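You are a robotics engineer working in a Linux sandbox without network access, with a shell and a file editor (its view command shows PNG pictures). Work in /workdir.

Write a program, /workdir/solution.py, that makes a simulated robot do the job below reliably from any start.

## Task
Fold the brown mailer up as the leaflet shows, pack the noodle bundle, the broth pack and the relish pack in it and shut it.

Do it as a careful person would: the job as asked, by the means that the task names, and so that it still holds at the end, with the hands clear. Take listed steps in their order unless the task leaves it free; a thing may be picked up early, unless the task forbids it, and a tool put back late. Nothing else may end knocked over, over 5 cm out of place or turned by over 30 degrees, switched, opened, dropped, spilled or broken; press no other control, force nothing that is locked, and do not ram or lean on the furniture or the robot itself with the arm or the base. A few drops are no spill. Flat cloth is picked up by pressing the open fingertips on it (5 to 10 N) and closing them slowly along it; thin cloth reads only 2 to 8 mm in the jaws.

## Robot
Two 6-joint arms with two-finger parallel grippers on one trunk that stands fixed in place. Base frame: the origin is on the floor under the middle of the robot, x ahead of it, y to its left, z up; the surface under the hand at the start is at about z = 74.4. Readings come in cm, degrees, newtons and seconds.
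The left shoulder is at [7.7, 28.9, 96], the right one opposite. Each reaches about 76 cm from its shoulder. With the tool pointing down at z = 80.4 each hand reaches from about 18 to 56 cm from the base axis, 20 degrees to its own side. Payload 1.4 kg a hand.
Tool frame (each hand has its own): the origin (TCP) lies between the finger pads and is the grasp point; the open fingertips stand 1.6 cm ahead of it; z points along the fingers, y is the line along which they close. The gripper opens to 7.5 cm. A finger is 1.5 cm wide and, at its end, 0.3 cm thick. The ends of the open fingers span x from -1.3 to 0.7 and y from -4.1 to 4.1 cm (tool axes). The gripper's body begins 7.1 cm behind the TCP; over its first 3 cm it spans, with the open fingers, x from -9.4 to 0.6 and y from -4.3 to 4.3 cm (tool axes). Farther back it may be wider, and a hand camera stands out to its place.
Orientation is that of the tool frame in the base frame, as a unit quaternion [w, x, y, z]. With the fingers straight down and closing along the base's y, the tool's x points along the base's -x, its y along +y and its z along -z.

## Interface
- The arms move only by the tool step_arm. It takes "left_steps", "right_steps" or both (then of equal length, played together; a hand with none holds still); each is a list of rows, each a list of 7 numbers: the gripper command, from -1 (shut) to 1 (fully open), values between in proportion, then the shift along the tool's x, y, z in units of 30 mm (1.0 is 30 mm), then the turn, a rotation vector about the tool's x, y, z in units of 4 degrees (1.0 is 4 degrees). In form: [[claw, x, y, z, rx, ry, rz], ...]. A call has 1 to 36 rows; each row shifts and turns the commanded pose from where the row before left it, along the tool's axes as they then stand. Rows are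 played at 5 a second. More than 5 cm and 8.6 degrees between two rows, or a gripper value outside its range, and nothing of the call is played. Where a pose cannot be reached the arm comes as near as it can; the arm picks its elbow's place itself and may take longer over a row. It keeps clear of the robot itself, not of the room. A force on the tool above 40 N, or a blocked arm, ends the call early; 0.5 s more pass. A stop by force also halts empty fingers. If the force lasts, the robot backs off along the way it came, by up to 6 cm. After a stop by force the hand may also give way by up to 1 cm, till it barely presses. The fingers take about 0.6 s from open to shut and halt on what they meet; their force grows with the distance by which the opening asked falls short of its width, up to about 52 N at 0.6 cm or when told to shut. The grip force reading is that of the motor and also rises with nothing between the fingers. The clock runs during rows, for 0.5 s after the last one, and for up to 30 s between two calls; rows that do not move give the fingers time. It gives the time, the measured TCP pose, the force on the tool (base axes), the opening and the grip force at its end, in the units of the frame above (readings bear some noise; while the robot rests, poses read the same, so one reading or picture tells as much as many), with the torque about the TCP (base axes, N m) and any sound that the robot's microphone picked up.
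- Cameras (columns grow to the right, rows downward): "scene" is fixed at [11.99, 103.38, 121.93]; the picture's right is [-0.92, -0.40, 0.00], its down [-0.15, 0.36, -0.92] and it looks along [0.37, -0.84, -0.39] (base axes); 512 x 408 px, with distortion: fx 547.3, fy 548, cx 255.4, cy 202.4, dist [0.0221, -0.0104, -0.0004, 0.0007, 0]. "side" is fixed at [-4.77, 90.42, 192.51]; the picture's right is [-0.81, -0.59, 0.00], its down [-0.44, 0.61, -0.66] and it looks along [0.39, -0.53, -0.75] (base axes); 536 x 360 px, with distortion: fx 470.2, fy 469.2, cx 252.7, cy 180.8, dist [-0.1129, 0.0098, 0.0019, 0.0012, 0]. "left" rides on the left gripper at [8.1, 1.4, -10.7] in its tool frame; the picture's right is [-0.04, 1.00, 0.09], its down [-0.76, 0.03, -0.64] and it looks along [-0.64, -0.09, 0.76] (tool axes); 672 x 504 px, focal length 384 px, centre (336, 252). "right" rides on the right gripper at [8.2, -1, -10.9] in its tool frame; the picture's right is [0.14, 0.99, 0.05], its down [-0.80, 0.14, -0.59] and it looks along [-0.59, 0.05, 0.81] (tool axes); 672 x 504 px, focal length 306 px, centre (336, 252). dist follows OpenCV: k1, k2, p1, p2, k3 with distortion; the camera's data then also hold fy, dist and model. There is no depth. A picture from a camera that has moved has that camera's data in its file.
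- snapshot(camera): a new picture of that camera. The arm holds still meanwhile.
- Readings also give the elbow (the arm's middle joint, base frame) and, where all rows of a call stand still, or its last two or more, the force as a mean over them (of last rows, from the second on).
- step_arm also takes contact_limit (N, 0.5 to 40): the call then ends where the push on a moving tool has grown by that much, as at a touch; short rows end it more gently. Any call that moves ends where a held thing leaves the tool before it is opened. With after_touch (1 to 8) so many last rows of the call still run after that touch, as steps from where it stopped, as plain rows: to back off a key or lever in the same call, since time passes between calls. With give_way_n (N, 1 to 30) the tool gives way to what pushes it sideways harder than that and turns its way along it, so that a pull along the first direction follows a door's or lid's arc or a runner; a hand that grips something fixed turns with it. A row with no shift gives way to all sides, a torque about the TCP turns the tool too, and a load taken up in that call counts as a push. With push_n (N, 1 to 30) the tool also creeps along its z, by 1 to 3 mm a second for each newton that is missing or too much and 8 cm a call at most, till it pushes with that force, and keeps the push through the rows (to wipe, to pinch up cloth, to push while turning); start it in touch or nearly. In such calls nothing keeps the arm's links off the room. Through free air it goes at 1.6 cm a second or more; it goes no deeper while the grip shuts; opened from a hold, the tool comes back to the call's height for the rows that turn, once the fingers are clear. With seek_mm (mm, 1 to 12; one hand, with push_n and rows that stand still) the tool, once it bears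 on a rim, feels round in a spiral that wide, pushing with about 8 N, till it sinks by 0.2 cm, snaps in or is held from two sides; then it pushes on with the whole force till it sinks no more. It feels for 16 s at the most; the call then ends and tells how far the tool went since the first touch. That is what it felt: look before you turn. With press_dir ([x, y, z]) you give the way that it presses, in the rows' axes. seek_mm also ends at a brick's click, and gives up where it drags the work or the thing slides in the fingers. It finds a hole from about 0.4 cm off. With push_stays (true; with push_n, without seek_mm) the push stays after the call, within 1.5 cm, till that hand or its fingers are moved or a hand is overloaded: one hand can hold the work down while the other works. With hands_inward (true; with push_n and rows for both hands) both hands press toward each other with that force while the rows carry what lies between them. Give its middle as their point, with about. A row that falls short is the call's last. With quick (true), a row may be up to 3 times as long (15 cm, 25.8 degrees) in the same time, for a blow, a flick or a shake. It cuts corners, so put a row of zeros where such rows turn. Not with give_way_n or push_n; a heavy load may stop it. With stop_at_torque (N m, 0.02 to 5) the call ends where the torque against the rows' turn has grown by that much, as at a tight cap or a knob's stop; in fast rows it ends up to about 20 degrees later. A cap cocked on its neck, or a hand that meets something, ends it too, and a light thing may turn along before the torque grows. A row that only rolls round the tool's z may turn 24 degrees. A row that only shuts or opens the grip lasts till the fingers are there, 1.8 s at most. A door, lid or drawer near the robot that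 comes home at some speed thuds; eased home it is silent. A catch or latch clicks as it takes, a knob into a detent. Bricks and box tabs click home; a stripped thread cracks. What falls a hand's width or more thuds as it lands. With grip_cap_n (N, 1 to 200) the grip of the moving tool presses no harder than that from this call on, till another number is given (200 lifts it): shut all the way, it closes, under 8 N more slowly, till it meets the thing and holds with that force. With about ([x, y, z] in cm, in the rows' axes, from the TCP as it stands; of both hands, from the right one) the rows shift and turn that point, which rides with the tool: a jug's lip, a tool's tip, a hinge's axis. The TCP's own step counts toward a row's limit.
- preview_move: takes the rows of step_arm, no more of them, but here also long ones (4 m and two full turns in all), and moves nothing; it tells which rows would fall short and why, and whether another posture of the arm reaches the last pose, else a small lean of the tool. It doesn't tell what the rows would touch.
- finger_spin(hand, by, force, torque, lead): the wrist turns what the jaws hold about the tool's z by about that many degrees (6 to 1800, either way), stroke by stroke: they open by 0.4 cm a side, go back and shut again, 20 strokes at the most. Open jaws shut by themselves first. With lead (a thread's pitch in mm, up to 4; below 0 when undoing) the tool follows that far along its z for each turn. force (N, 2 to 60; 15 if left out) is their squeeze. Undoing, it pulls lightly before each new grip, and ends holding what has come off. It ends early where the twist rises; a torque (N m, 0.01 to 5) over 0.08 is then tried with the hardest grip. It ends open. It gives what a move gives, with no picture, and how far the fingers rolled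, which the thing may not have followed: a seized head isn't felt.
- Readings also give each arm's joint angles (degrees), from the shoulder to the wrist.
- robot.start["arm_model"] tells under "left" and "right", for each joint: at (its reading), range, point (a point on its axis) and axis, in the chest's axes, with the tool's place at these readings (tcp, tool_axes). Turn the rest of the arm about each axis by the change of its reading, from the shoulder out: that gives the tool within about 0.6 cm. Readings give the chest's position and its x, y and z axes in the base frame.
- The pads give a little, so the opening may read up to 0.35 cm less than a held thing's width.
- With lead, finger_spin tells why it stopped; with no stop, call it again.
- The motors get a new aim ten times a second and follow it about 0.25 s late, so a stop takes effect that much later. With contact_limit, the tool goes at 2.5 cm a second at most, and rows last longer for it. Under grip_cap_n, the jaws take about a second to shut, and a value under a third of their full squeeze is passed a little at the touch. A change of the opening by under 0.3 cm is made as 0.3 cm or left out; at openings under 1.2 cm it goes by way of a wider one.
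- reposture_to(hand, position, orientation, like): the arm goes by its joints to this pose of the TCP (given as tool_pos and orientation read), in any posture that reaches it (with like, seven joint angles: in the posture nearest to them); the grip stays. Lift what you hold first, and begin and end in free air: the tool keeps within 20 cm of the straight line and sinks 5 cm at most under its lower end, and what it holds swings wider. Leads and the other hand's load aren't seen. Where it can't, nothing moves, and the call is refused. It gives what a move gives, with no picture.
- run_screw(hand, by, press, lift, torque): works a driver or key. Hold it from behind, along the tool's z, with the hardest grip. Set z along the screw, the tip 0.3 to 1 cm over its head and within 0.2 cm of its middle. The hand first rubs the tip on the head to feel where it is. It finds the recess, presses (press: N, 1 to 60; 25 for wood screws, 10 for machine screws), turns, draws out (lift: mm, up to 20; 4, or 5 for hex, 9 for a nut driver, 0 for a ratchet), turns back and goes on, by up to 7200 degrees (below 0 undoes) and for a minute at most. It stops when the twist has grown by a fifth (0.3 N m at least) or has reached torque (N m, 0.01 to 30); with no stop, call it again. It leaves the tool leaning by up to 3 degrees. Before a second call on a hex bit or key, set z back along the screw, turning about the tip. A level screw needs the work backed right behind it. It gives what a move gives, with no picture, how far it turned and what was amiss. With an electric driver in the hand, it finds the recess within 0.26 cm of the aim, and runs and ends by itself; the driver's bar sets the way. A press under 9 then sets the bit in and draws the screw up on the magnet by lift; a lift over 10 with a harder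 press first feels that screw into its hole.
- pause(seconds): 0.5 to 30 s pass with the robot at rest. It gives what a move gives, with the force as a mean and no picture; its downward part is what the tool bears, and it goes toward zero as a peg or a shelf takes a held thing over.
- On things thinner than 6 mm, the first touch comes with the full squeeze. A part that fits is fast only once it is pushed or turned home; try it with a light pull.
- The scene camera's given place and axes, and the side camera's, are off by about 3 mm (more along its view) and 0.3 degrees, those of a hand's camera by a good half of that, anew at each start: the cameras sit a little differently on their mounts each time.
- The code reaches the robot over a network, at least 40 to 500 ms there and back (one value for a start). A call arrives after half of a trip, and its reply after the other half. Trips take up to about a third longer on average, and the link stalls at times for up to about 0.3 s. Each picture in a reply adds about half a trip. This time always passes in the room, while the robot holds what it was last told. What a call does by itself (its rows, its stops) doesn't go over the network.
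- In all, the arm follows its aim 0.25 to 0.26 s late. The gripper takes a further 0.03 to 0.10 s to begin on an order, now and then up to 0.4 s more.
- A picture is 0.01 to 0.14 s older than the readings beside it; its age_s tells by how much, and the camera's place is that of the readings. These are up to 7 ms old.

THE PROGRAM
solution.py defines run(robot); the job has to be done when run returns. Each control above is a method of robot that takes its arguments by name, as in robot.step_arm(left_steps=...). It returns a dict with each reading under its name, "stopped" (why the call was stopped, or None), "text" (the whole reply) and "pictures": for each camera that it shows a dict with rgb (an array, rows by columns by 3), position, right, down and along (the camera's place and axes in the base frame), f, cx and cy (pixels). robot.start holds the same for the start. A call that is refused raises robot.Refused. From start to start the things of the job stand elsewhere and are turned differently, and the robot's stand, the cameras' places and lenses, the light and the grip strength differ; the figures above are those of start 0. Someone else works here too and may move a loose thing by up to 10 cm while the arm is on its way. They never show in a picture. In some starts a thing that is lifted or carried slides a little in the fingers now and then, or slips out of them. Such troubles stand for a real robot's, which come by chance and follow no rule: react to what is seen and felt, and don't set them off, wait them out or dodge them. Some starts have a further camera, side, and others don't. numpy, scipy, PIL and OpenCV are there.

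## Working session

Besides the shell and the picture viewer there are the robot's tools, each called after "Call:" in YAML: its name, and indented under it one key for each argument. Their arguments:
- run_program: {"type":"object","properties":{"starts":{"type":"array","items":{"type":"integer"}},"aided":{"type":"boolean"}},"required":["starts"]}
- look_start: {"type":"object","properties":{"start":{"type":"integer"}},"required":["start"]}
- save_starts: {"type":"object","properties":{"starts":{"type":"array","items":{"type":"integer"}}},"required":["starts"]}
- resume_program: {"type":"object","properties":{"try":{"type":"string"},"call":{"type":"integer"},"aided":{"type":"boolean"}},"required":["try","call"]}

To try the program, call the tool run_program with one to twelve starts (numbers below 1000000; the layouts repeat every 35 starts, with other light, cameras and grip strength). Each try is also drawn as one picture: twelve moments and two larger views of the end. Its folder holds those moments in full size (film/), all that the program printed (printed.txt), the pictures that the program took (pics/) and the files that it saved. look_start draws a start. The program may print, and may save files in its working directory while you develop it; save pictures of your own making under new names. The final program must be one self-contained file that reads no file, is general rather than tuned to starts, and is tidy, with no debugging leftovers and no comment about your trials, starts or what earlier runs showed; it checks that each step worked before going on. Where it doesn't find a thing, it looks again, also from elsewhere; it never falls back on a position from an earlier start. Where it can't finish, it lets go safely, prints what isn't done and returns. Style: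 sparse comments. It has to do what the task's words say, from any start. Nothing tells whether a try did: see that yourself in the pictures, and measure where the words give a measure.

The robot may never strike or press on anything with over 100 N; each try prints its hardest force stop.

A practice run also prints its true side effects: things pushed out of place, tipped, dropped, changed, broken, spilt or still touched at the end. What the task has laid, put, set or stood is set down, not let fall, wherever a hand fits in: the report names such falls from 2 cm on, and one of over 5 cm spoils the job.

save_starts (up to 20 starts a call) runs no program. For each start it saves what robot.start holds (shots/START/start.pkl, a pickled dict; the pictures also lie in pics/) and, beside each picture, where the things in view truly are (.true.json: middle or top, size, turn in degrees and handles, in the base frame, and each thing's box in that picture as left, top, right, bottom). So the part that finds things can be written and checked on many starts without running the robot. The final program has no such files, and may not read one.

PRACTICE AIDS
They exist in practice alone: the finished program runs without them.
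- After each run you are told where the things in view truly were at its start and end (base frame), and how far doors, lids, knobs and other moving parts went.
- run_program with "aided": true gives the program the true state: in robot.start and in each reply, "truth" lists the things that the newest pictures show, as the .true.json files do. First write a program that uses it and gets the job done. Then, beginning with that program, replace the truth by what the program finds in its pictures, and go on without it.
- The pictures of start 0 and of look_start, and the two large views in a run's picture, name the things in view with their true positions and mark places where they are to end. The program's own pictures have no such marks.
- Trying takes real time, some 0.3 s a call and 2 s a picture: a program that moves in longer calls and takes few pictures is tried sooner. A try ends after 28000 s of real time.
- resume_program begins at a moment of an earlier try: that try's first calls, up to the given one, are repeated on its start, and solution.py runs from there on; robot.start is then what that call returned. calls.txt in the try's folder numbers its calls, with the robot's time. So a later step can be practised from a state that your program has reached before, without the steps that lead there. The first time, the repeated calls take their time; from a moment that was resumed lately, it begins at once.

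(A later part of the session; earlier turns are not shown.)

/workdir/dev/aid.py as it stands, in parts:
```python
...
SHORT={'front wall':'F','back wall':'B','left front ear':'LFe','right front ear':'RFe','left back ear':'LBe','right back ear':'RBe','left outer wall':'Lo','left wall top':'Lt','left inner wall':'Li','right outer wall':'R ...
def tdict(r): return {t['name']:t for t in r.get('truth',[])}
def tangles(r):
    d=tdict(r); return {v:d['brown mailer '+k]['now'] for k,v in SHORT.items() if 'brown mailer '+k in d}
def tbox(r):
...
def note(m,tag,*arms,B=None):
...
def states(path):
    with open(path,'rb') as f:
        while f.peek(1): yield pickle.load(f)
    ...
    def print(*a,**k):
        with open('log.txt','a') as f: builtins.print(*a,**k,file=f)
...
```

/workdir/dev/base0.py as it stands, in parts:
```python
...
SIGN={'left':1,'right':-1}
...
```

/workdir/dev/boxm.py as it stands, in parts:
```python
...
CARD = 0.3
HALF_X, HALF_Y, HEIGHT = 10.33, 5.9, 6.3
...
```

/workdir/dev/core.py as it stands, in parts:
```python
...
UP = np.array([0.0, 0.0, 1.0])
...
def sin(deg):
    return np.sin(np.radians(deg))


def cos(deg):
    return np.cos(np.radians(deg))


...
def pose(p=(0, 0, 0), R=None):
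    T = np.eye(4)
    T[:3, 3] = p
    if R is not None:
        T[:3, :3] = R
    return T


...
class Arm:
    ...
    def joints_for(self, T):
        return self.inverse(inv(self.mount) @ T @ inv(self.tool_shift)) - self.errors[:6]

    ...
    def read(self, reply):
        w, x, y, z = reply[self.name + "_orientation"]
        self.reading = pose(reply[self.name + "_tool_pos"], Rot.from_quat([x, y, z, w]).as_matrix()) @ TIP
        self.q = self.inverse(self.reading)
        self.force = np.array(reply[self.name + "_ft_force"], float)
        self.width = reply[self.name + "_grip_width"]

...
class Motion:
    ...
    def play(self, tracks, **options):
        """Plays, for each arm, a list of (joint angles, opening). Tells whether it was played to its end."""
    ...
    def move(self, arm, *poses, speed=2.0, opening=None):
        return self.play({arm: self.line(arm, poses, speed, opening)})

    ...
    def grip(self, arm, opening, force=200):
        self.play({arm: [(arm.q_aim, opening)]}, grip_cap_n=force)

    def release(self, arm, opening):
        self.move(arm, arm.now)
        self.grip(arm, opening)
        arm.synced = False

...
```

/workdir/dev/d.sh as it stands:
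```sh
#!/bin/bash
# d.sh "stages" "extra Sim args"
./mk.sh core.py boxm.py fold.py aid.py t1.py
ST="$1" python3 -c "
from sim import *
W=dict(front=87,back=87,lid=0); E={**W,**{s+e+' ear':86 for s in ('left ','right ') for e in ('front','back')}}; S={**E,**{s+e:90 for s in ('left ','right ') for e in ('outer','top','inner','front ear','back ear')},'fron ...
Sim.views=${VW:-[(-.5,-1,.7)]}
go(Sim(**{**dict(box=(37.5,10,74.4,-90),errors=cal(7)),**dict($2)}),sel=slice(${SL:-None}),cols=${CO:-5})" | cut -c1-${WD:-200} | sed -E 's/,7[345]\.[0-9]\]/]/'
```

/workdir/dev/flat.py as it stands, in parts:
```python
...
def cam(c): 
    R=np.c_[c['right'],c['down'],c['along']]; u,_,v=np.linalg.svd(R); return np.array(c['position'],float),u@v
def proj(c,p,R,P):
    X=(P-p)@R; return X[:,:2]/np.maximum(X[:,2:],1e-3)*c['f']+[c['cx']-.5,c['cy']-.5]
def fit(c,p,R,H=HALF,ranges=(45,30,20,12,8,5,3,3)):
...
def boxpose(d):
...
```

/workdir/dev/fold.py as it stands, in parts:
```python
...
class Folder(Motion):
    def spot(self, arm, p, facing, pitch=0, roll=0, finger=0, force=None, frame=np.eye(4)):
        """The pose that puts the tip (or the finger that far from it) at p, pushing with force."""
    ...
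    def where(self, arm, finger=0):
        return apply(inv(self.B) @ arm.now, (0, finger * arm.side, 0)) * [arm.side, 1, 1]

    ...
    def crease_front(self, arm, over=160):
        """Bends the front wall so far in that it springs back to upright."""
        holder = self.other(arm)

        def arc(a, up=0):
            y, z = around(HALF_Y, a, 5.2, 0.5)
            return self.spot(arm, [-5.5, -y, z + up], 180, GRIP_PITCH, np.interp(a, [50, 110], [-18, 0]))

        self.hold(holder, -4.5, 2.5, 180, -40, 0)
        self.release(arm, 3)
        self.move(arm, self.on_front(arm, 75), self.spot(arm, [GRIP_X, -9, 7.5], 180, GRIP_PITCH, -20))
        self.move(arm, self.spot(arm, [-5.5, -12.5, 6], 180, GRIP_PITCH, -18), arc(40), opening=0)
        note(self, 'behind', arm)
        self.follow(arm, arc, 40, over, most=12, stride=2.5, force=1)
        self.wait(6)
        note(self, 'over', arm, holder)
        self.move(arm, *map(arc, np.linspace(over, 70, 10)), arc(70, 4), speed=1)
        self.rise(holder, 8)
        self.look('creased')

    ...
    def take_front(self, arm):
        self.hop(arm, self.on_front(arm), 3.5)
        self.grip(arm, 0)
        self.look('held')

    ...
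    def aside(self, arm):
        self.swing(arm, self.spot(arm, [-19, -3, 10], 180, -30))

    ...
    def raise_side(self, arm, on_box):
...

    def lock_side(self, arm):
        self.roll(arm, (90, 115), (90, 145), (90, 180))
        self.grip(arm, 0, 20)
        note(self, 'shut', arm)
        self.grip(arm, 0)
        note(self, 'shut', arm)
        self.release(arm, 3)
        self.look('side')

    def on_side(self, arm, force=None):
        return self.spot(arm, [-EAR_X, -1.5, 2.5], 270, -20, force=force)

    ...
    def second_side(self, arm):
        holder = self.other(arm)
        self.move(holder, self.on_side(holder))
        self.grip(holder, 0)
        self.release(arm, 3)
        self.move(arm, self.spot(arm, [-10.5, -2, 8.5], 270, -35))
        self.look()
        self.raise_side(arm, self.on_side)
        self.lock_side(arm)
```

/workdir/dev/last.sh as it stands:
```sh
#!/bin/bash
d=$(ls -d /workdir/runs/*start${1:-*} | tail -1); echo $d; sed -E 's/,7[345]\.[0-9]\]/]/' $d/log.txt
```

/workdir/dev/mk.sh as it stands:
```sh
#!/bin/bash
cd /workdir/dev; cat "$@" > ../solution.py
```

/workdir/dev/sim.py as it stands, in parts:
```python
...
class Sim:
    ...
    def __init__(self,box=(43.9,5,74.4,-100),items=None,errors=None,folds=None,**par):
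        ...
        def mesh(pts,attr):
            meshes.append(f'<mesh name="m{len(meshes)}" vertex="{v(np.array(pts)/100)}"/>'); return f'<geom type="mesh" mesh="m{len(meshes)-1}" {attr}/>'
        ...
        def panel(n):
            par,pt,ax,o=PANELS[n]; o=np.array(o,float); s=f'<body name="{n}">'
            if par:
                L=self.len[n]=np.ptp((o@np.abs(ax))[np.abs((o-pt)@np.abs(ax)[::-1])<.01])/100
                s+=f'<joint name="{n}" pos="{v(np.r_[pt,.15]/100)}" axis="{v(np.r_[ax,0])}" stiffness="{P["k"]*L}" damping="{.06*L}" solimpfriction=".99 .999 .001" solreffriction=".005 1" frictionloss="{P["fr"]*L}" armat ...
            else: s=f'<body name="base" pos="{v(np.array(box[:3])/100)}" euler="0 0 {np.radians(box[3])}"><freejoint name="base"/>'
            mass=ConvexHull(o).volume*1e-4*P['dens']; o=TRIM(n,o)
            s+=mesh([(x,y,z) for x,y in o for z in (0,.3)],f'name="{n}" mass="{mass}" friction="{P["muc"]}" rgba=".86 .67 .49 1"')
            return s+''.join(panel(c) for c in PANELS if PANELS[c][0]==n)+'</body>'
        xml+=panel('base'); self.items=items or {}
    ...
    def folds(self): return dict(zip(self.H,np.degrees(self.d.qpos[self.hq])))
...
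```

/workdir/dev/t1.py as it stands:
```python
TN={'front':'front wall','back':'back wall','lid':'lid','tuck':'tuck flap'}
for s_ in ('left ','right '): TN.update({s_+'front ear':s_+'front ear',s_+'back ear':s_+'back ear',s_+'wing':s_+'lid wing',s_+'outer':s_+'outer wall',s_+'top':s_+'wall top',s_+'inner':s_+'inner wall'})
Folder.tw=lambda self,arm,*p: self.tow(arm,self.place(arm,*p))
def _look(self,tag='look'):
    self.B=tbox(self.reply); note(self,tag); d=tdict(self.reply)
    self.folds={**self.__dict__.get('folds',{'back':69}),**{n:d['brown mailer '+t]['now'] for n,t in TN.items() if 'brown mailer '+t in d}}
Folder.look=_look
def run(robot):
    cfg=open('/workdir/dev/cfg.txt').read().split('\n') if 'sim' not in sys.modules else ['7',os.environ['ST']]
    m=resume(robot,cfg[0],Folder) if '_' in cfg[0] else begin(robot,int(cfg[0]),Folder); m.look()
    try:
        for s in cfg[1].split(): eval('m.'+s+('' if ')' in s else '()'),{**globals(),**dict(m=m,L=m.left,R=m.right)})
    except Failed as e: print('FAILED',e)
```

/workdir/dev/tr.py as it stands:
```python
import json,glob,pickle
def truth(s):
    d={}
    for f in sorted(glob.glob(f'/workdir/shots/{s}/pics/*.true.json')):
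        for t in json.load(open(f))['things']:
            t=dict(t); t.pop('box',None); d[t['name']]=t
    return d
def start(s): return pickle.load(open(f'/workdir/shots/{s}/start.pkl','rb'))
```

View /tmp/a.png

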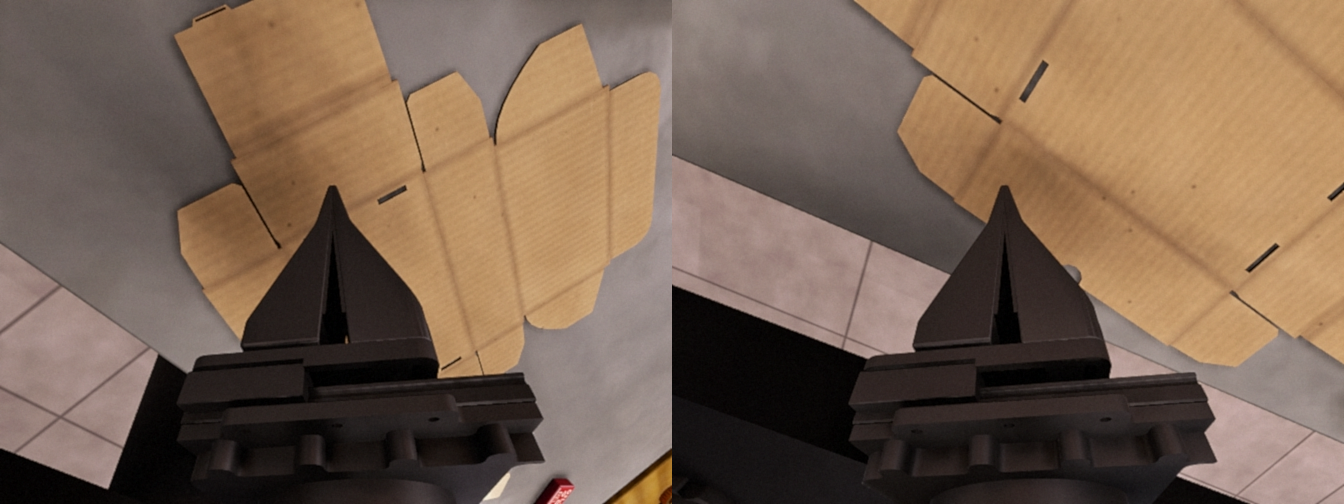

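```bash
cd /workdir/dev && cat rect.py | head -30; cat flat.py; cat err1.py err2.py
```

```text
from base0 import *
from tr import *
from scipy.optimize import least_squares
def K(c): return np.array([[c['f'],0,c['cx']],[0,c.get('fy',c['f']),c['cy']],[0,0,1]])
def pnp(c,P,U):
    P=np.c_[np.array(P,float),np.zeros(len(P))]; ok,rv,tv=cv2.solvePnP(P,np.array(U,float),K(c),None)
    print('res',(cv2.projectPoints(P,rv,tv,K(c),None)[0][:,0]-U).ravel()); return rv,tv
def rect(c,rv,tv,x0,x1,y0,y1,s):
    X,Y=np.meshgrid(np.arange(x0,x1,1/s),np.arange(y1,y0,-1/s))
    U=cv2.projectPoints(np.c_[X.ravel(),Y.ravel(),0*X.ravel()],rv,tv,K(c),None)[0].reshape(*X.shape,2).astype('f4')
    im=cv2.remap(c['rgb'],U[...,0],U[...,1],cv2.INTER_CUBIC)[...,::-1].copy()
    for x in range(x0,x1):
        for y in range(y0,y1): cv2.circle(im,(int((x-x0)*s),int((y1-y)*s)),2 if x%5==0 and y%5==0 else 1,(255,0,0) if x%5 or y%5 else (0,0,255),-1)
    return im
if __name__=='__main__':
  L=pickle.load(open('../runs/007_start0/log.pkl','rb'))
  c=start(0)['pictures']['left']
  rv,tv=pnp(c,[(10.33,-5.9),(-10.33,-5.9),(16.63,-5.9),(-16.63,-5.9),(10,-12.16),(-10,-12.16),(-10.33,5.9),(-9.22,12.23)],[(186,149),(420,157),(123,146),(486,159),(175,75),(429,84),(402,263),(387,303)])
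  a=rect(c,rv,tv,-25,25,-14,32,20)
  c=L[0][2]; f=lambda u:[(671-x,503-y) for x,y in u]
  rv,tv=pnp(c,[(-10.33,5.9),(10.33,5.9),(-9.22,12.23),(9.22,12.23),(-16.63,5.9),(16.63,5.9),(-9.22,23.8),(9.22,23.8),(16.63,-5.9)],f([(244,376),(471,359),(261,318),(437,310),(174,380),(538,355),(262,245),(403,241),(602,497)]))
  b=rect(c,rv,tv,-25,25,-14,32,20)
  cv2.imwrite('/tmp/a.png',np.hstack([a,b]))
from base0 import *
from tr import *
from scipy.ndimage import map_coordinates
from scipy.optimize import least_squares
HALF=np.array([(1.05,-12.15),(10.1,-12.15),(10.15,-11.95),(13.3,-11.75),(15.6,-10.3),(15.6,-6.5),(15.3,-6.1),(15.3,-5.9),(16.65,-5.9),(16.7,-5.6),(23.5,-5.2),(23.5,-4.2),(23.5,4.2),(23.5,5.2),(16.7,5.6),(16.65,5.9),(15.3,5.9),(15.3,6.1),(15.6,6.5),(15.6,10.3),(13.3,11.75),(10.15,11.95),(10.2,12.5),(11.5,13.2),(13,14.9),(14.6,17.3),(14.6,21.1),(9.3,23),(9.2,23.7),(8.8,23.8),(8.7,27.6),(8.1,28.9),(6.7,29.5)])
def samples(H,step=.5):
    P=[];N=[];I=[]
    for s in (1,-1):
        Q=np.vstack([H,[0,H[-1,1]]])
        for i,(a,b) in enumerate(zip(Q[:-1],Q[1:])):
            L=np.linalg.norm(b-a)
            if L<.9: continue
            for t in np.linspace(.3/L,1-.3/L,max(2,int(L/step))):
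                p=a+t*(b-a)
                if p[0]>23.3 and 1.6<abs(p[1])<4.4: continue
                P.append([s*p[0],p[1],.15]);N.append([s*(b-a)[1]/L,-(b-a)[0]/L,0]);I.append((i,t))
    return np.array(P),np.array(N),np.array(I)
def cam(c): 
    R=np.c_[c['right'],c['down'],c['along']]; u,_,v=np.linalg.svd(R); return np.array(c['position'],float),u@v
def proj(c,p,R,P):
    X=(P-p)@R; return X[:,:2]/np.maximum(X[:,2:],1e-3)*c['f']+[c['cx']-.5,c['cy']-.5]
def fit(c,p,R,H=HALF,ranges=(45,30,20,12,8,5,3,3)):
    im=cv2.GaussianBlur(c['rgb'].astype('f4'),(0,0),.8)
    P0,N,I=samples(H)
    for k,rg in enumerate(ranges):
        P=P0.copy()
        U=proj(c,p,R,P); T=proj(c,p,R,P+.05*np.cross([0,0,1],N))-U; T/=np.linalg.norm(T,axis=1,keepdims=True)+1e-9
        n=np.c_[T[:,1],-T[:,0]]; n*=np.sign(((proj(c,p,R,P+.05*N)-U)*n).sum(1))[:,None]
        t=np.arange(-rg-5,rg+5.01,.5); G=U[:,None]+t[None,:,None]*n[:,None]
        S=cv2.remap(im,G[...,0].astype('f4'),G[...,1].astype('f4'),cv2.INTER_LINEAR,borderValue=0)
        br=np.log((S[...,0]+8)/(S[...,2]+8)); d=S[...,0]-S[...,2]; lum=S.mean(2)
        g=(d[:,9:-11]-d[:,11:-9]); ok=(br[:,:-20]-br[:,20:]>.2)&(lum[:,20:]>.3*lum[:,:-20])&(lum[:,20:]>35)
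        sc=g*ok*(1-.5*np.abs(t[10:-10])/rg); j=sc.argmax(1); a=np.arange(len(j)); good=(sc[a,j]>3)&(j>0)&(j<g.shape[1]-1)&(((P-p)@R)[:,2]>3)
        j=np.clip(j,1,g.shape[1]-2); den=g[a,j-1]-2*g[a,j]+g[a,j+1]
        off=t[10:-10][j]+.5*np.clip(.5*(g[a,j-1]-g[a,j+1])/np.minimum(den,-1e-3),-1,1); E=U+off[:,None]*n
        if good.sum()<30: return None
        def res(x): return np.r_[((proj(c,p+x[:3],Rot.from_rotvec(x[3:]).as_matrix()@R,P[good])-E[good])*n[good]).sum(1),x[:3]*(rg if k<3 else .1)]
        o=least_squares(res,np.zeros(6),loss='cauchy',f_scale=rg/6); x=o.x
        p=p+x[:3];R=Rot.from_rotvec(x[3:]).as_matrix()@R
    ray=np.c_[(E-[c['cx']-.5,c['cy']-.5])/c['f'],np.ones(len(E))]@R.T; W=p+ray*((.15-p[2])/ray[:,2:])
    return dict(p=p,R=R,rms=np.median(np.abs(o.fun)),n=good.sum(),W=W[good],I=I[good],N=N[good],d=((W-P)*N).sum(1)[good],J=o.jac,E=E[good])
def boxpose(d):
    m=d['brown mailer']; a=np.radians(m['yaw']); c=np.array(m['centre'],float)
    Z={'left inner wall':(-20.41,0),'right inner wall':(20.41,0),'left wall top':(-16.99,0),'right wall top':(16.99,0),'left outer wall':(-13.5,0),'right outer wall':(13.5,0),'front wall':(0,-9.03),'back wall':(0,9.07),'left front ear':(-12.62,-8.92),'right front ear':(12.62,-8.92),'left back ear':(-12.62,8.92),'right back ear':(12.62,8.92)}
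    A=[0j];B=[complex(*c[:2])]
    for k,v in Z.items():
        if 'brown mailer '+k in d: A.append(complex(*v));B.append(complex(*d['brown mailer '+k]['centre'][:2]))
    A=np.array(A);B=np.array(B)
    if len(A)>2:
        a=np.angle(((B-B.mean())*np.conj(A-A.mean())).sum()); z=B.mean()-A.mean()*np.exp(1j*a); c[:2]=z.real,z.imag
    c[2]=(c[2]+sum(m['foot_top_z']))/3
    return c,Rot.from_rotvec([0,0,a]).as_matrix()
if __name__=='__main__':
    F=[]
    for s in range(35):
        st=start(s); b,B=boxpose(truth(s))
        for h in SIGN:
            c=st['pictures'][h]; p,R=cam(c); o=fit(c,B.T@(p-b),B.T@R)
            if o and o['n']>120:
                dR=B@o['R']@R.T; t=pose(st,h)[0]
                if s<12: print(s,h,o['n'],round(o['rms'],2),'dtcp',b+B@o['p']+dR@(t-p)-t,'drot',np.degrees(Rot.from_matrix(dR).as_rotvec()))
                if o['rms']<.8: F.append((c,o))
    H=HALF.copy()
    for it in range(6):
        I=np.vstack([o['I'] for c,o in F]); d=np.hstack([o['d'] for c,o in F]); N=np.vstack([o['N']*np.c_[np.sign(o['W'][:,0]),np.ones((o['n'],2))] for c,o in F])[:,:2]
        i=I[:,0].astype(int); t=I[:,1:]
        def res(x):
            D=x.reshape(-1,2); D=np.vstack([D,[0,D[-1,1]]]); return np.r_[((D[i]*(1-t)+D[i+1]*t)*N).sum(1)-d,x*.5]
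        H=H+least_squares(res,np.zeros(H.size),loss='soft_l1',f_scale=.05).x.reshape(-1,2)
        F=[(c,fit(c,o['p'],o['R'],H,(4,4,4,3,3))) for c,o in F]; print(len(F),np.mean([o['rms'] for c,o in F]))
    print(H.round(2).tolist()); np.save('H.npy',H)
from flat import *
H=np.load('H.npy'); D={}
for s in (0,4,7):
    b,B=boxpose(truth(s)); L=pickle.load(open(f'../runs/008_start{s}/log.pkl','rb'))
    for hh in SIGN:
        dq=np.zeros(6)
        for it in range(2):
            O=[]
            for r,h,c,q0,q1 in L:
                if h!=hh: continue
                p,R=cam(c); t,T=pose(r,h); q=ik(h,t,T); t2,T2=fk(h,q+dq); p2=t2+T2@T.T@(p-t); R2=T2@T.T@R
                o=fit(c,B.T@(p2-b),B.T@R2,H,(45,30,20,12,8,5,3,3) if it==0 else (15,10,8,5,3,3))
                if o and o['n']>70 and o['rms']<.3:
                    dR=B@o['R']@R.T; tt=b+B@o['p']+dR@(t-p); qt=ik(h,tt,dR@T)
                    if qt is not None: O.append(dict(q=q,dq=qt-q,q0=q0,q1=q1,t=tt,T=dR@T,n=o['n'],J=o['J'],cp=b+B@o['p'],B=B))
            dq=np.median([o['dq'] for o in O],0)
        print(s,hh,len(O),dq,np.std([o['dq'] for o in O],0)); D[s,hh]=O
pickle.dump(D,open('err.pkl','wb'))
from flat import *
D=pickle.load(open('err.pkl','rb'))
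def grav(h,q):
    def U(q):
        p,R=fk(h,q); r=np.radians(q); e=26.4*np.cos(r[1]); w=e+25.22*np.cos(r[1]+r[2]-.24)
        return (1.2*e/2+.9*(e+w)/2+.45*(w+3.7*np.cos(r[1:4].sum()))+.4*(w+7.4*np.cos(r[1:4].sum()))+.7*(p+R@[-4.4,0,-10])[2])*.0981
    return np.array([-(U(q+.01*v)-U(q))/np.radians(.01) for v in np.eye(6)])
G={'off':6,'tp':3,'tr':3,'bp':3,'br':3,'grav':6,'back':6,'gain':6,'sg':6}
def model(h,o,P):
    q=o['q']+P['off']+P['grav']*o['g']+P['back']*np.sign(o['q1']-o['q0'])+P['gain']*(o['q']-[20,30,90,50,90,0])/100+P['sg']*np.tanh(o['g']/.05)
    p,R=fk(h,q); p=p+R@P['tp']; R=R@Rot.from_rotvec(np.radians(P['tr'])).as_matrix()
    b=np.array([6,30*SIGN[h],92]); Rb=Rot.from_rotvec(np.radians(P['br'])).as_matrix()
    return b+Rb@(p-b)+P['bp'],Rb@R
import sys
for use in sys.argv[1:]:
  verbose=use.endswith('!'); use=use.rstrip('!').split(','); print(use)
  for (s,h),O in D.items():
    for o in O: o['g']=grav(h,o['q'])
    def un(x):
        P={k:np.zeros(n) for k,n in G.items()}; i=0
        for k in use: P[k]=x[i:i+G[k]]; i+=G[k]
        return P
    def res(x):
        P=un(x); E=[]
        for o in O:
            p,R=model(h,o,P); E.append(np.r_[(p-o['t'])*10,np.degrees(Rot.from_matrix(R@o['T'].T).as_rotvec())*4])
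        return np.r_[np.ravel(E),x*.1]
    f=least_squares(res,np.zeros(sum(G[k] for k in use)),loss='soft_l1'); E=f.fun[:6*len(O)].reshape(-1,6)
    print(' ',s,h[0],'mm',1.48*np.median(np.abs(E[:,:3]),0),'deg',1.48*np.median(np.abs(E[:,3:]),0)/4,*([f'{k}{v}' for k,v in un(f.x).items() if k in use] if verbose else []))
```

```bash
cd /workdir/dev && cat > /tmp/q.py <<'E'
from flat import *
H=np.load('H.npy'); acc=[];s_=22
X,Y=np.meshgrid(np.arange(-3,26,1/s_),np.arange(13,-14,-1/s_))
for s in range(35):
    st=start(s); b,B=boxpose(truth(s))
    for h in SIGN:
        c=st['pictures'][h]; p,R=cam(c); o=fit(c,B.T@(p-b),B.T@R,H)
        if o and o['n']>120 and o['rms']<.25:
            for m in (1,-1):
                U=proj(c,o['p'],o['R'],np.c_[m*X.ravel(),Y.ravel(),0*X.ravel()+.3]).reshape(*X.shape,2).astype('f4')
                im=cv2.remap(c['rgb'],U[...,0],U[...,1],cv2.INTER_LINEAR).astype('f2'); im[im.sum(2)<5]=np.nan; acc.append(im)
    if len(acc)>24: break
im=np.nanmedian(np.array(acc,'f4'),0).astype('u1')[...,::-1].copy()
for x in range(0,26):
    for y in range(-13,13): cv2.circle(im,(int((x+3)*s_),int((13-y)*s_)),1,(0,0,255) if x%5==0 and y%5==0 else (255,0,0),-1)
cv2.imwrite('/tmp/a.png',im)
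E
./py /tmp/q.py 2>&1 | tail -3
```

```text
(no output)
```

View /tmp/a.png

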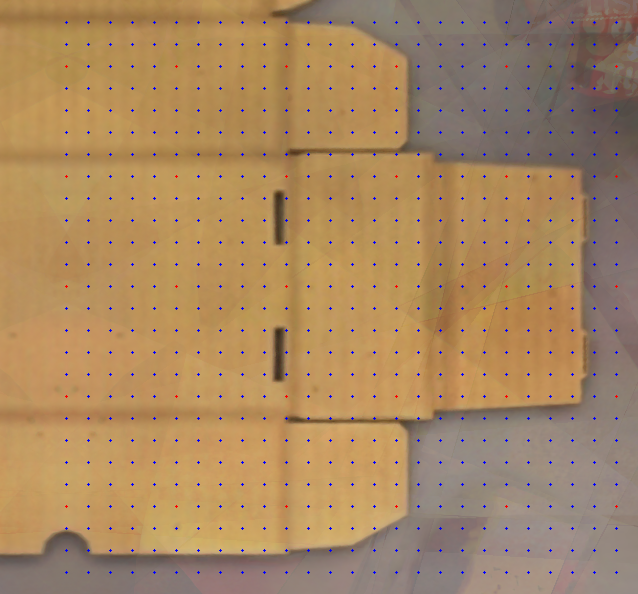

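```bash
cd /workdir/dev && cat > crease.py <<'E'
def RANGE(n): return (-10,178) if n=='lid' else (-100,178)
def TRIM(n,o):
    box=lambda x0,x1,y0,y1: np.array([(x0,y0),(x1,y0),(x1,y1),(x0,y1)])
    if n=='base': return [box(-9.44,9.44,-5.9,5.9),box(9.9,10.33,-5.9,5.9),box(-9.9,-10.33,-5.9,5.9)]
    if 'inner' in n:
        s=np.sign(o[0,0]); o=o.copy(); o[:,0]=np.clip(o[:,0],-23.42,23.42); return [o,box(s*23,s*23.69,2.1,4.15),box(s*23,s*23.69,-2.1,-4.15)]
    return [o]
class Crease:
    def __init__(s,sim): s.sim=sim; s.rest=np.zeros(16); s.top=np.zeros(16); s.j=[sim.m.joint(n).id for n in sim.H]; s.L=np.array([sim.len[n] for n in sim.H])
    def preset(s,n,a):
        a,r=a if isinstance(a,tuple) else (a,a)
        i=s.sim.H.index(n); s.rest[i]=r; s.top[i]=max(a,11+r/.63); s.sim.d.qpos[s.sim.hq[i]]=np.radians(a); s.update(0)
    def update(s,dt):
        S=s.sim; q=np.degrees(S.d.qpos[S.hq]); c=S.P.get('back',.37); b=7+c*np.abs(q); s.rest+=(np.clip(s.rest,q-np.where(q>0,b,11),q+np.where(q>0,11,b))-s.rest)*min(1,dt/.2)
        s.top=np.maximum(s.top,np.abs(q)); S.m.jnt_stiffness[s.j]=S.P.get('my',1)*s.L*(.75+.003*s.top)/np.radians(np.maximum(11,7+c*s.top))
        S.m.qpos_spring[S.hq]=np.radians(s.rest)
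E
python3 - <<'E'
s=open('sim.py').read()
old=s[s.index("            s+=mesh([(x,y,z) for x,y in o"):s.index("            return s+''.join(panel")]
s=s.replace(old,'''            for i,part in enumerate(o): s+=mesh([(x,y,z) for x,y in part for z in (0,.3)],f'name="{n+"'"*i}" mass="{1e-5 if i else mass}" friction="{P["muc"]}" rgba=".86 .67 .49 1"')
''').replace('''{n+"'"*i}''','{n+"_"*i}')
open('sim.py','w').write(s)
s=open('d.sh').read()
s=s.replace("{s+e:90 for s in ('left ','right ') for e in ('outer','top','inner','front ear','back ear')},'front':89,'back':89","{s+e:(90,52) if ' ' not in e else 90 for s in ('left ','right ') for e in ('outer','top','inner','front ear','back ear')},'front':89,'back':(89,70)")
open('d.sh','w').write(s)
E
VW="[(-.3,-1,1.2)]" CO=5 SL="-10,None" ./d.sh "tf(L) side_walls(R)" "box=(40.7,4,74.4,-90),folds={**E,'back':70}" | tail -n +4 | sed 's/ L:.*//; s/ R:.*//'
```

```text
roll t22 box[40.9,4.4]-89/0 RFe90 RBe94 Ro90 Rt27 Ri16 |r [ 9.4 -1.6 6.4] F[1 0 3]
roll t24 box[40.9,4.4]-89/0 RBe97 Rt46 Ri55 |r [ 8.7 -1.6 5. ] F[ 1 -1 5]
look t27 box[41.0,4.4]-89/0 F88 B69 RBe94 Ro89 Ri58
ear held t34 box[41.1,4.5]-89/0 F88 B71 LBe91 RBe88 Ro86 Rt48 |l [-10. 3.7 4.7] F[ 0 0 -1] w0.24/0
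propped t37 box[41.3,4.8]-89/0 B92 RFe89 RBe89 Ro80 Rt56 Ri57 |l [-10. 1.9 3.4] F[ 7 -1 6] w0.22/0
roll t39 box[41.3,4.8]-89/0 Ro85 Rt49 Ri89 |r [ 9.4 -1.6 4.1] F[0 0 4] w3.08/0
roll t41 box[41.3,4.8]-89/0 RFe90 Ro90 Rt66 Ri111 |r [10. -1.5 3.5] F[-1 0 3]
shut t42 box[41.3,4.7]-89/0 Ri115 |r [10.1 -1.5 3.5] F[0 0 4] w0.87/0
shut t44 box[41.3,4.7]-89/0 Rt62 Ri118 |r [10.2 -1.5 3.5] F[-2 0 3] w0.84/0
side t46 box[41.4,4.5]-88/0 LBe90 Ro87 Rt55 Ri92 Rw-1
look t52 box[41.4,4.6]-88/0 B90 LBe87 Ro90 Rt56 Ri123 Rw-0
under t61 box[41.7,4.8]-88/12 B88 LBe86 Rt55 Ri124 |l [-22.3 -1.4 0.4] F[0 0 0]
roll t65 box[41.7,4.1]-89/0 B86 Lo49 Lt12 Li9 Rt57 Ri123 |l [-17.7 -1.6 6.6] F[-2 0 1]
roll t67 box[41.7,4.1]-89/0 LFe90 LBe90 Lo90 Lt28 Li16 |l [-9.5 -1.7 6.4] F[-2 0 2]
roll t70 box[41.7,4.1]-89/0 Lo89 Lt76 Li32 |l [-8.9 -1.6 4.7] F[0 0 3]
roll t72 box[41.7,4.2]-89/0 B85 Lo88 Lt88 Li51 |l [-9.2 -1.6 3.9] F[0 0 3]
roll t74 box[41.7,4.2]-89/0 Lo89 Lt84 Li84 |l [-9.8 -1.6 3.6] F[ 1 -1 4] w1.48/0
shut t75 box[41.7,4.2]-89/0 Lt73 Li106 |l [-10.1 -1.6 3.6] F[ 0 -1 3] w0.92/0
shut t77 box[41.7,4.2]-89/0 Lt79 Li101 |l [-10.2 -1.6 3.5] F[3 0 3] w0.88/0
side t79 box[41.7,4.3]-89/0 B84 Lt81 Li98
```

```bash
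cd /workdir/dev && python3 - <<'E'
s=open('fold.py').read()
i=s.index("    def lock_side"); j=s.index("    def on_side")
s=s[:i]+'''    def lock_side(self, arm, squeeze=14):
        """Closes the double wall low down; leaning inwards then draws the tabs into their slots."""
        def closing(x, z, lean, down):
            opening = x / cos(lean) if lean > 0 else x * cos(lean) + (z - HEIGHT) * sin(lean)
            T = self.spot(arm, [x - HALF_X - CARD / 2, -1.5, z], 270, -20, lean, -opening / 2, -down * UP)
            return arm.joints_for(T), opening

        def go(*stages):
            self.play({arm: [closing(*p) for part in zip(stages, stages[1:]) for p in np.linspace(*part, 9)[1:]]},
                      grip_cap_n=squeeze)
            note(self, 'closing', arm)

        go((3.7, 5.6, 32, 2), (3.7, 3.2, 12, 5), (2.9, 1.9, 3, 4))
        go((2.9, 1.9, 3, 4), (1.25, 1.8, 0, 0))
        self.grip(arm, 0, squeeze)
        note(self, 'shut', arm)
        self.play({arm: [(closing(1, 1.5, lean, 3 - lean / 3)[0], 0) for lean in np.linspace(0, -20, 10)]})
        note(self, 'leant', arm)
        self.play({arm: [closing(2.3, 2, -14, 0)]})
        self.move(arm, self.on_side(arm), opening=5)
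        self.look('side')

'''+s[j:]
s=s.replace("        self.move(holder, self.on_side(holder))\n        self.grip(holder, 0)\n        self.release(arm, 3)\n        self.move(arm, self.spot(arm, [-10.5, -2, 8.5], 270, -35))\n        self.look()\n        self.raise_side(arm, self.on_side)",
"        self.release(arm, 3)\n        self.move(arm, self.spot(arm, [-10.5, -2, 8.5], 270, -35))\n        self.aside(arm)\n        self.look()\n        self.take_front(holder)\n        self.raise_side(arm, self.on_front)")
open('fold.py','w').write(s)
E
VW="[(-.3,-1,1.2)]" CO=5 SL="-10,None" ./d.sh "tf(L) side_walls(R)" "box=(40.7,4,74.4,-90),folds={**E,'back':70}" | tail -n +8 | sed 's/ L:.*//; s/ R:.*//'
```

```text
propped t37 box[41.3,4.8]-89/0 B92 RFe89 RBe89 Ro80 Rt56 Ri57 |l [-10. 1.9 3.4] F[ 7 -1 6] w0.22/0
closing t41 box[41.3,4.8]-89/0 RFe89 Ro88 Rt82 Ri75 |r [ 9.2 -1.8 1.7] F[-1 0 3]
closing t43 box[41.3,4.7]-89/0 Rt75 Ri99 |r [ 9.7 -1.6 1.9] F[-1 0 0] w1.42/0
shut t44 box[41.2,4.6]-89/0 Ro90 Ri106 |r [10. -1.6 1.9] F[-1 0 -1] w0.92/0
leant t47 box[41.2,4.6]-89/0 Ro90 Rt84 Ri97 |r [10.8 -2. 1.1] F[2 0 8] w2.28/0
side t48 box[41.1,4.6]-89/0 Ro89 Rt72 Ri103
look t56 box[41.9,3.8]-84/0 B84 LBe85 Ro86 Rt61 Ri79
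held t64 box[33.4,1.3,76.5]-41/14 F80 B80 RFe91 RBe92 Ro90 Rt55 Ri121 lid-21 tuck-7
FAILED the left hand cannot reach [12.7 17.  84.8] [ 153.    4.  161.   60.  126. -130.]
```

```bash
cd /workdir/dev && python3 - <<'E'
s=open('fold.py').read()
s=s.replace('''        self.play({arm: [closing(2.3, 2, -14, 0)]})
        self.move(arm, self.on_side(arm), opening=5)
''','''        self.release(arm, 4.5)
        self.move(arm, self.on_side(arm), pose(6 * UP) @ self.on_side(arm))
''')
open('fold.py','w').write(s)
E
VW="[(-.3,-1,1.2)]" CO=5 SL="-10,None" ./d.sh "tf(L) side_walls(R)" "box=(40.7,4,74.4,-90),folds={**E,'back':70}" | tail -n +12 | sed 's/ L:.*//; s/ R:.*//'; grep -n "" ../runs/036_start7/calls.txt | sed -n '172,176p'
```

```text
leant t47 box[41.2,4.6]-89/0 Ro90 Rt84 Ri97 |r [10.8 -2. 1.1] F[2 0 8] w2.28/0
side t51 box[41.0,3.7]-89/2 B89 RFe88 RBe88 Lo2 Ro70 Rt49 Ri63
look t59 box[42.6,2.9]-78/0 B67 RFe86 LBe85 RBe87 Lo0 Ro50 Rt46 Ri61
held t66 box[42.9,2.7]-77/0 F89 RBe85 Ro46 Rt47 Ri62 R(5):right inner__
under t74 box[43.3,2.3]-77/13 F91 B66 RFe88 RBe86 |l [-22.2 -1.2 0.7] F[0 0 0]
roll t79 box[43.5,1.4]-78/0 B67 LFe87 Lo44 Lt13 Li10 |l [-18.5 -1.4 6.7] F[-2 1 0]
roll t81 box[43.5,1.4]-78/0 LFe90 LBe92 Lo90 Lt18 Li13 |l [-10.4 -1.7 6.5] F[-2 0 3]
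roll t83 box[43.5,1.4]-78/0 F90 LBe99 Lt49 Li47 |l [-9.2 -1.7 5.3] F[-1 -1 6]
closing t87 box[43.5,1.4]-78/0 B69 RFe87 LBe89 Lo89 Lt33 Li109 |l [-9.4 -1.4 3.4] F[-1 -2 12] w3.06/0
closing t89 box[43.5,1.4]-78/0 B71 LBe90 Lo90 Lt40 Li127 |l [-9.9 -1.2 3.2] F[ 0 -1 6] w1.50/0
shut t90 box[43.5,1.4]-78/0 B72 Lt46 Li130 |l [-10.1 -1.1 3.1] F[-1 -2 9] w0.97/0
leant t93 box[43.5,1.4]-78/0 B75 Lt51 Li128 |l [-10.8 -1.3 2.1] F[-2 0 11] w1.89/0 !J_J_-0.1
side t97 box[43.3,1.7]-77/0 B68 LFe87 LBe84 Lo54 Lt28 Li80 !W_J_-0.8 !W_W_-0.7
172:172 337.1 s step_arm
173:173 339.6 s step_arm
174:174 342.1 s step_arm
175:175 345.8 s step_arm
176:176 347.4 s step_arm
```

```bash
cd /workdir/dev && printf '036_start7\nlock_side(R) second_side(L) leave_front(R) park(L,R) look' > cfg.txt; ./mk.sh core.py boxm.py fold.py aid.py t1.py
```

```text
(no output)
```

Call:
resume_program:
  try: "036_start7"
  call: 173
  aided: true

```text
start 7: the program ran to its end; ended at 421 s after 40 calls; force stops 0; side effects: none; picture: runs/037_start7/film.png
truly, at the start (base frame, cm): brown mailer middle [38.1, 10.5, 75.0], turned -102.0 degrees; noodle bundle middle [30.3, -18.6, 75.7], turned -50.0 degrees; brown mailer inside top [38.5, 10.4, 75.1], turned -102.0 degrees; broth pack middle [52.0, 48.5, 75.6], turned 17.0 degrees; relish pack middle [38.9, -39.1, 75.6], turned -151.0 degrees; brown mailer right inner wall middle [33.7, -9.5, 75.0], turned to 0.0 degrees (shut 90.0, open 0.0); brown mailer right wall top middle [34.5, -6.1, 75.0], turned to 0.0 degrees (shut 90.0, open 0.0); brown mailer right outer wall middle [35.2, -2.7, 75.0], turned to -0.0 degrees (shut 90.0, open 0.0); brown mailer right front ear middle [26.7, 0.0, 75.0], turned to -0.0 degrees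 (shut 90.0, open 0.0); brown mailer right back ear middle [44.1, -3.8, 75.0], turned to 0.0 degrees (shut 90.0, open 0.0); brown mailer front wall middle [29.3, 12.4, 75.0], turned to 0.0 degrees (shut 90.0, open 0.0); brown mailer left front ear middle [32.1, 24.7, 75.0], turned to -0.0 degrees (shut 90.0, open 0.0); brown mailer left outer wall middle [41.0, 23.6, 75.0], turned to -0.0 degrees (shut 90.0, open 0.0); brown mailer right lid wing middle [53.2, -4.7, 75.0], turned to 0.0 degrees (shut 90.0, open 0.0); brown mailer left wall top middle [41.7, 27.0, 75.0], turned to 0.0 degrees (shut 90.0, open 0.0); brown mailer back wall middle [47.0, 8.5, 75.0], turned to -0.0 degrees (shut 90.0, open 0.0)
truly, at the end (base frame, cm): brown mailer middle [41.6, 3.4, 75.0], turned -83.0 degrees; noodle bundle middle [28.2, -20.1, 75.7], turned -70.0 degrees; brown mailer inside top [42.0, 3.4, 75.1], turned -83.0 degrees; broth pack middle [52.0, 48.5, 75.6], turned 17.0 degrees; relish pack middle [38.9, -39.1, 75.6], turned -151.0 degrees; brown mailer left inner wall middle [39.9, 17.3, 82.4], turned to 53.2 degrees (shut 90.0, open 0.0); brown mailer left wall top middle [39.7, 18.6, 79.4], turned to 23.2 degrees (shut 90.0, open 0.0); brown mailer left outer wall middle [40.0, 16.0, 77.0], turned to 40.1 degrees (shut 90.0, open 0.0); brown mailer left front ear middle [37.0, 13.1, 78.1], turned to 85.9 degrees (shut 90.0, open 0.0); brown mailer left lid wing middle [48.4, 15.8, 86.9], turned to 0.5 degrees (shut 90.0, open 0.0); brown mailer right inner wall middle [43.2, -10.3, 82.3], turned to 54.7 degrees (shut 90.0, open 0.0); brown mailer right wall top middle [43.4, -11.8, 79.4], turned to 27.0 degrees (shut 90.0, open 0.0); brown mailer left back ear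 middle [44.2, 14.0, 78.4], turned to 84.1 degrees (shut 90.0, open 0.0); brown mailer right outer wall middle [43.1, -9.3, 77.0], turned to 40.3 degrees (shut 90.0, open 0.0); brown mailer right front ear middle [39.4, -7.0, 78.1], turned to 89.3 degrees (shut 90.0, open 0.0); brown mailer right lid wing middle [51.1, -7.1, 86.9], turned to 0.7 degrees (shut 90.0, open 0.0)
truly, parts that move: brown mailer right inner wall turns from 90 (shut) to 0 (open) degrees: 0 at the start, 0 to 119 on the way, 54.7 at the end; brown mailer right wall top turns from 90 (shut) to 0 (open) degrees: 0 at the start, 0 to 62.4 on the way, 27 at the end; brown mailer right outer wall turns from 90 (shut) to 0 (open) degrees: -0 at the start, -0 to 90.5 on the way, 40.3 at the end; brown mailer right front ear turns from 90 (shut) to 0 (open) degrees: -0 at the start, -0 to 93.4 on the way, 89.3 at the end; brown mailer right back ear turns from 90 (shut) to 0 (open) degrees: 0 at the start, 0 to 95.3 on the way, 89 at the end; brown mailer front wall turns from 90 (shut) to 0 (open) degrees: 0 at the start, 0 to 90 on the way, 88.1 at the end; brown mailer left front ear turns from 90 (shut) to 0 (open) degrees: -0 at the start, -0 to 90.1 on the way, 85.9 at the end; brown mailer left outer wall turns from 90 (shut) to 0 (open) degrees: -0 at the start, -0 to 90.4 on the way, 40.1 at the end
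```

```bash
cd /workdir/dev && ./last.sh
```

```text
/workdir/runs/037_start7
resumed 0.0800000000000134
look t340 box[40.7,4.1]-91/0 F88 LFe86 RFe92 LBe90 RBe90 Ro89 Rt49 Ri68
closing t344 box[40.8,4.1]-90/0 RFe90 Rt59 Ri103 |r [ 9.3 -2.4 1.1] F[ 0 -1 1]
closing t347 box[41.0,4.1]-89/0 LBe89 Ro90 Ri117 |r [10. -2.4 1.4] F[ 0 0 -1]
shut t348 box[41.0,4.1]-89/0 Rt61 Ri119 |r [10.1 -2.4 1.4] F[ 1 -2 0] w0.90/10
leant t351 box[41.2,4.5]-89/0 Rt62 Ri118 |r [10.7 -2.7 1.2] F[5 0 7] w2.11/17
side t356 box[41.6,4.2]-87/0 LBe87 Ro61 Rt36 Ri72
look t365 box[41.6,4.1]-87/0 Ro60
held t372 box[41.8,4.3]-87/0 F89 B79 Ro43 Rt35 Ri69
under t383 box[41.9,4.8,76.5]-87/15 B76 |l [-22.1 -1.4 0.5] F[-1 0 -1]
roll t389 box[42.0,4.5]-87/0 LFe87 LBe84 Lo56 Lt7 Li6 |l [-16.7 -1.7 6.5] F[-2 0 -1]
roll t392 box[42.0,4.5]-87/0 LFe90 LBe94 Lo90 Lt41 Li12 |l [-9.2 -1.5 5.7] F[-3 1 -1]
roll t394 box[42.0,4.5]-87/0 LBe98 Lt55 Li53 |l [-8.5 -1.3 4.8] F[-1 0 4]
closing t399 box[42.0,4.5]-87/0 LBe89 Lo89 Lt40 Li107 |l [-8.7 -1.2 3. ] F[-2 -3 9] w3.08/11
closing t401 box[42.0,4.5]-87/0 Li110 |l [-8.9 -1.2 3. ] F[ 0 -2 5] w2.88/10
shut t403 box[42.0,4.5]-87/0 Li111 |l [-8.9 -1.2 3. ] F[-2 -2 4] w2.72/9
leant t406 box[42.0,4.5]-87/0 LBe90 Lo90 Lt48 Li114 |l [-9.4 -1.3 2.5] F[-1 -1 11] w2.72/17
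side t411 box[42.0,4.5]-87/0 LFe87 LBe84 Lo52 Lt32 Li68
look t421 box[41.6,3.4]-83/0 LFe86 Lo40 Lt23 Li53 Ro40 Rt27 Ri55
```

```bash
cd /workdir/dev && python3 - <<'E'
s=open('aid.py').read()
s=s.replace("""    d=tdict(r); return {v:d['brown mailer '+k]['now'] for k,v in SHORT.items() if 'brown mailer '+k in d}""","""    d=tdict(r); A={v:d['brown mailer '+k]['now'] for k,v in SHORT.items() if 'brown mailer '+k in d}
    for k in ('left back ear','right back ear'):
        if 'B' not in A and 'brown mailer '+k in d and 'brown mailer' in d and d['brown mailer']['tilt']<2:
            a=np.array(d['brown mailer '+k]['axis']); a=a*np.sign(a[2]); y=d['brown mailer']['yaw']; A['B']=np.degrees(np.arctan2(a[2],a[1]*cos(y)-a[0]*sin(y)))
    return A""")
open('aid.py','w').write(s)
s=open('t1.py').read()
s=s.replace("in d}}","in d}}; self.folds['back']=tangles(self.reply).get('B',self.folds['back'])")
open('t1.py','w').write(s)
E
cat > lg.py <<'E'
exec(open('/workdir/dev/core.py').read()+open('/workdir/dev/aid.py').read().split("if 'sim' not in sys.modules:\n    import builtins")[0])
import glob
def run_(n): return list(states(glob.glob(f'/workdir/runs/{n:03d}_*/state.pkl')[0]))
E
cat > /tmp/q.py <<'E'
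from lg import *
for n,t0,t1 in ((36,336,360),(37,340,357),(36,376,388)):
  for s in run_(n):
    r=s[2]
    if t0<r['clock']<t1: a=tangles(r); print(n,r['clock'],{k:round(float(a[k]),1) for k in ('F','B','Rt','Ri','Lt') if k in a})
E
./py /tmp/q.py
```

```text
36 337.1 {'F': 88.1, 'B': 71.9, 'Rt': 42.6, 'Ri': 72.5, 'Lt': 0.0}
36 339.6 {'B': 90.0, 'Rt': 49.0, 'Ri': 68.2, 'Lt': 0.0}
36 342.1 {'B': 90.0, 'Rt': 60.3, 'Ri': 88.5, 'Lt': 0.0}
36 345.8 {'B': 90.0, 'Rt': 62.2, 'Ri': 117.5, 'Lt': 0.0}
36 347.4 {'B': 90.0, 'Rt': 62.2, 'Ri': 117.5, 'Lt': 0.0}
36 349.0 {'B': 90.0, 'Rt': 62.2, 'Ri': 117.6, 'Lt': 0.0}
36 350.0 {'B': 90.0, 'Rt': 62.1, 'Ri': 117.6, 'Lt': 0.0}
36 351.3 {'B': 90.0, 'Rt': 54.3, 'Ri': 108.4, 'Lt': 0.0}
36 352.4 {'F': 88.0, 'B': 90.0, 'Rt': 52.0, 'Ri': 104.7, 'Lt': 0.0}
36 353.8 {'B': 90.6, 'Rt': 57.3, 'Ri': 122.1, 'Lt': 0.0}
36 355.1 {'B': 90.6, 'Rt': 58.3, 'Ri': 121.2, 'Lt': 0.0}
36 356.4 {'B': 90.1, 'Rt': 58.3, 'Ri': 121.2, 'Lt': 0.0}
36 358.1 {'F': 88.0, 'B': 90.6, 'Rt': 58.3, 'Ri': 121.2}
36 359.2 {'F': 88.0, 'B': 90.6, 'Rt': 58.3, 'Ri': 121.2}
37 344.3 {'F': 88.0, 'B': 90.0, 'Rt': 59.3, 'Ri': 102.7, 'Lt': 0.0}
37 346.8 {'F': 88.0, 'B': 90.0, 'Rt': 60.0, 'Ri': 117.3, 'Lt': 0.0}
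37 348.1 {'F': 88.0, 'B': 90.0, 'Rt': 60.6, 'Ri': 119.0, 'Lt': 0.0}
37 351.0 {'F': 88.0, 'B': 90.0, 'Rt': 62.2, 'Ri': 117.5, 'Lt': 0.0}
37 352.2 {'F': 88.0, 'B': 90.0, 'Rt': 62.4, 'Ri': 117.3, 'Lt': 0.0}
37 353.5 {'F': 88.0, 'B': 90.0, 'Rt': 56.1, 'Ri': 112.2, 'Lt': 0.0}
37 355.5 {'B': 90.0, 'Rt': 35.8, 'Ri': 72.2, 'Lt': 0.0}
37 356.8 {'B': 90.0, 'Rt': 35.8, 'Ri': 72.3, 'Lt': 0.0}
36 376.8 {'B': 90.0, 'Rt': 59.0, 'Ri': 120.6, 'Lt': 37.8}
36 379.3 {'B': 90.0, 'Rt': 59.0, 'Ri': 120.6, 'Lt': 97.0}
36 381.7 {'F': 88.0, 'B': 90.0, 'Rt': 59.0, 'Ri': 120.5, 'Lt': 99.0}
36 384.3 {'F': 88.0, 'B': 90.0, 'Rt': 59.0, 'Ri': 120.5, 'Lt': 98.6}
36 385.5 {'F': 88.0, 'B': 90.0, 'Rt': 59.0, 'Ri': 120.5, 'Lt': 98.6}
36 387.0 {'F': 88.0, 'B': 90.0, 'Rt': 59.0, 'Ri': 120.5, 'Lt': 97.5}
```

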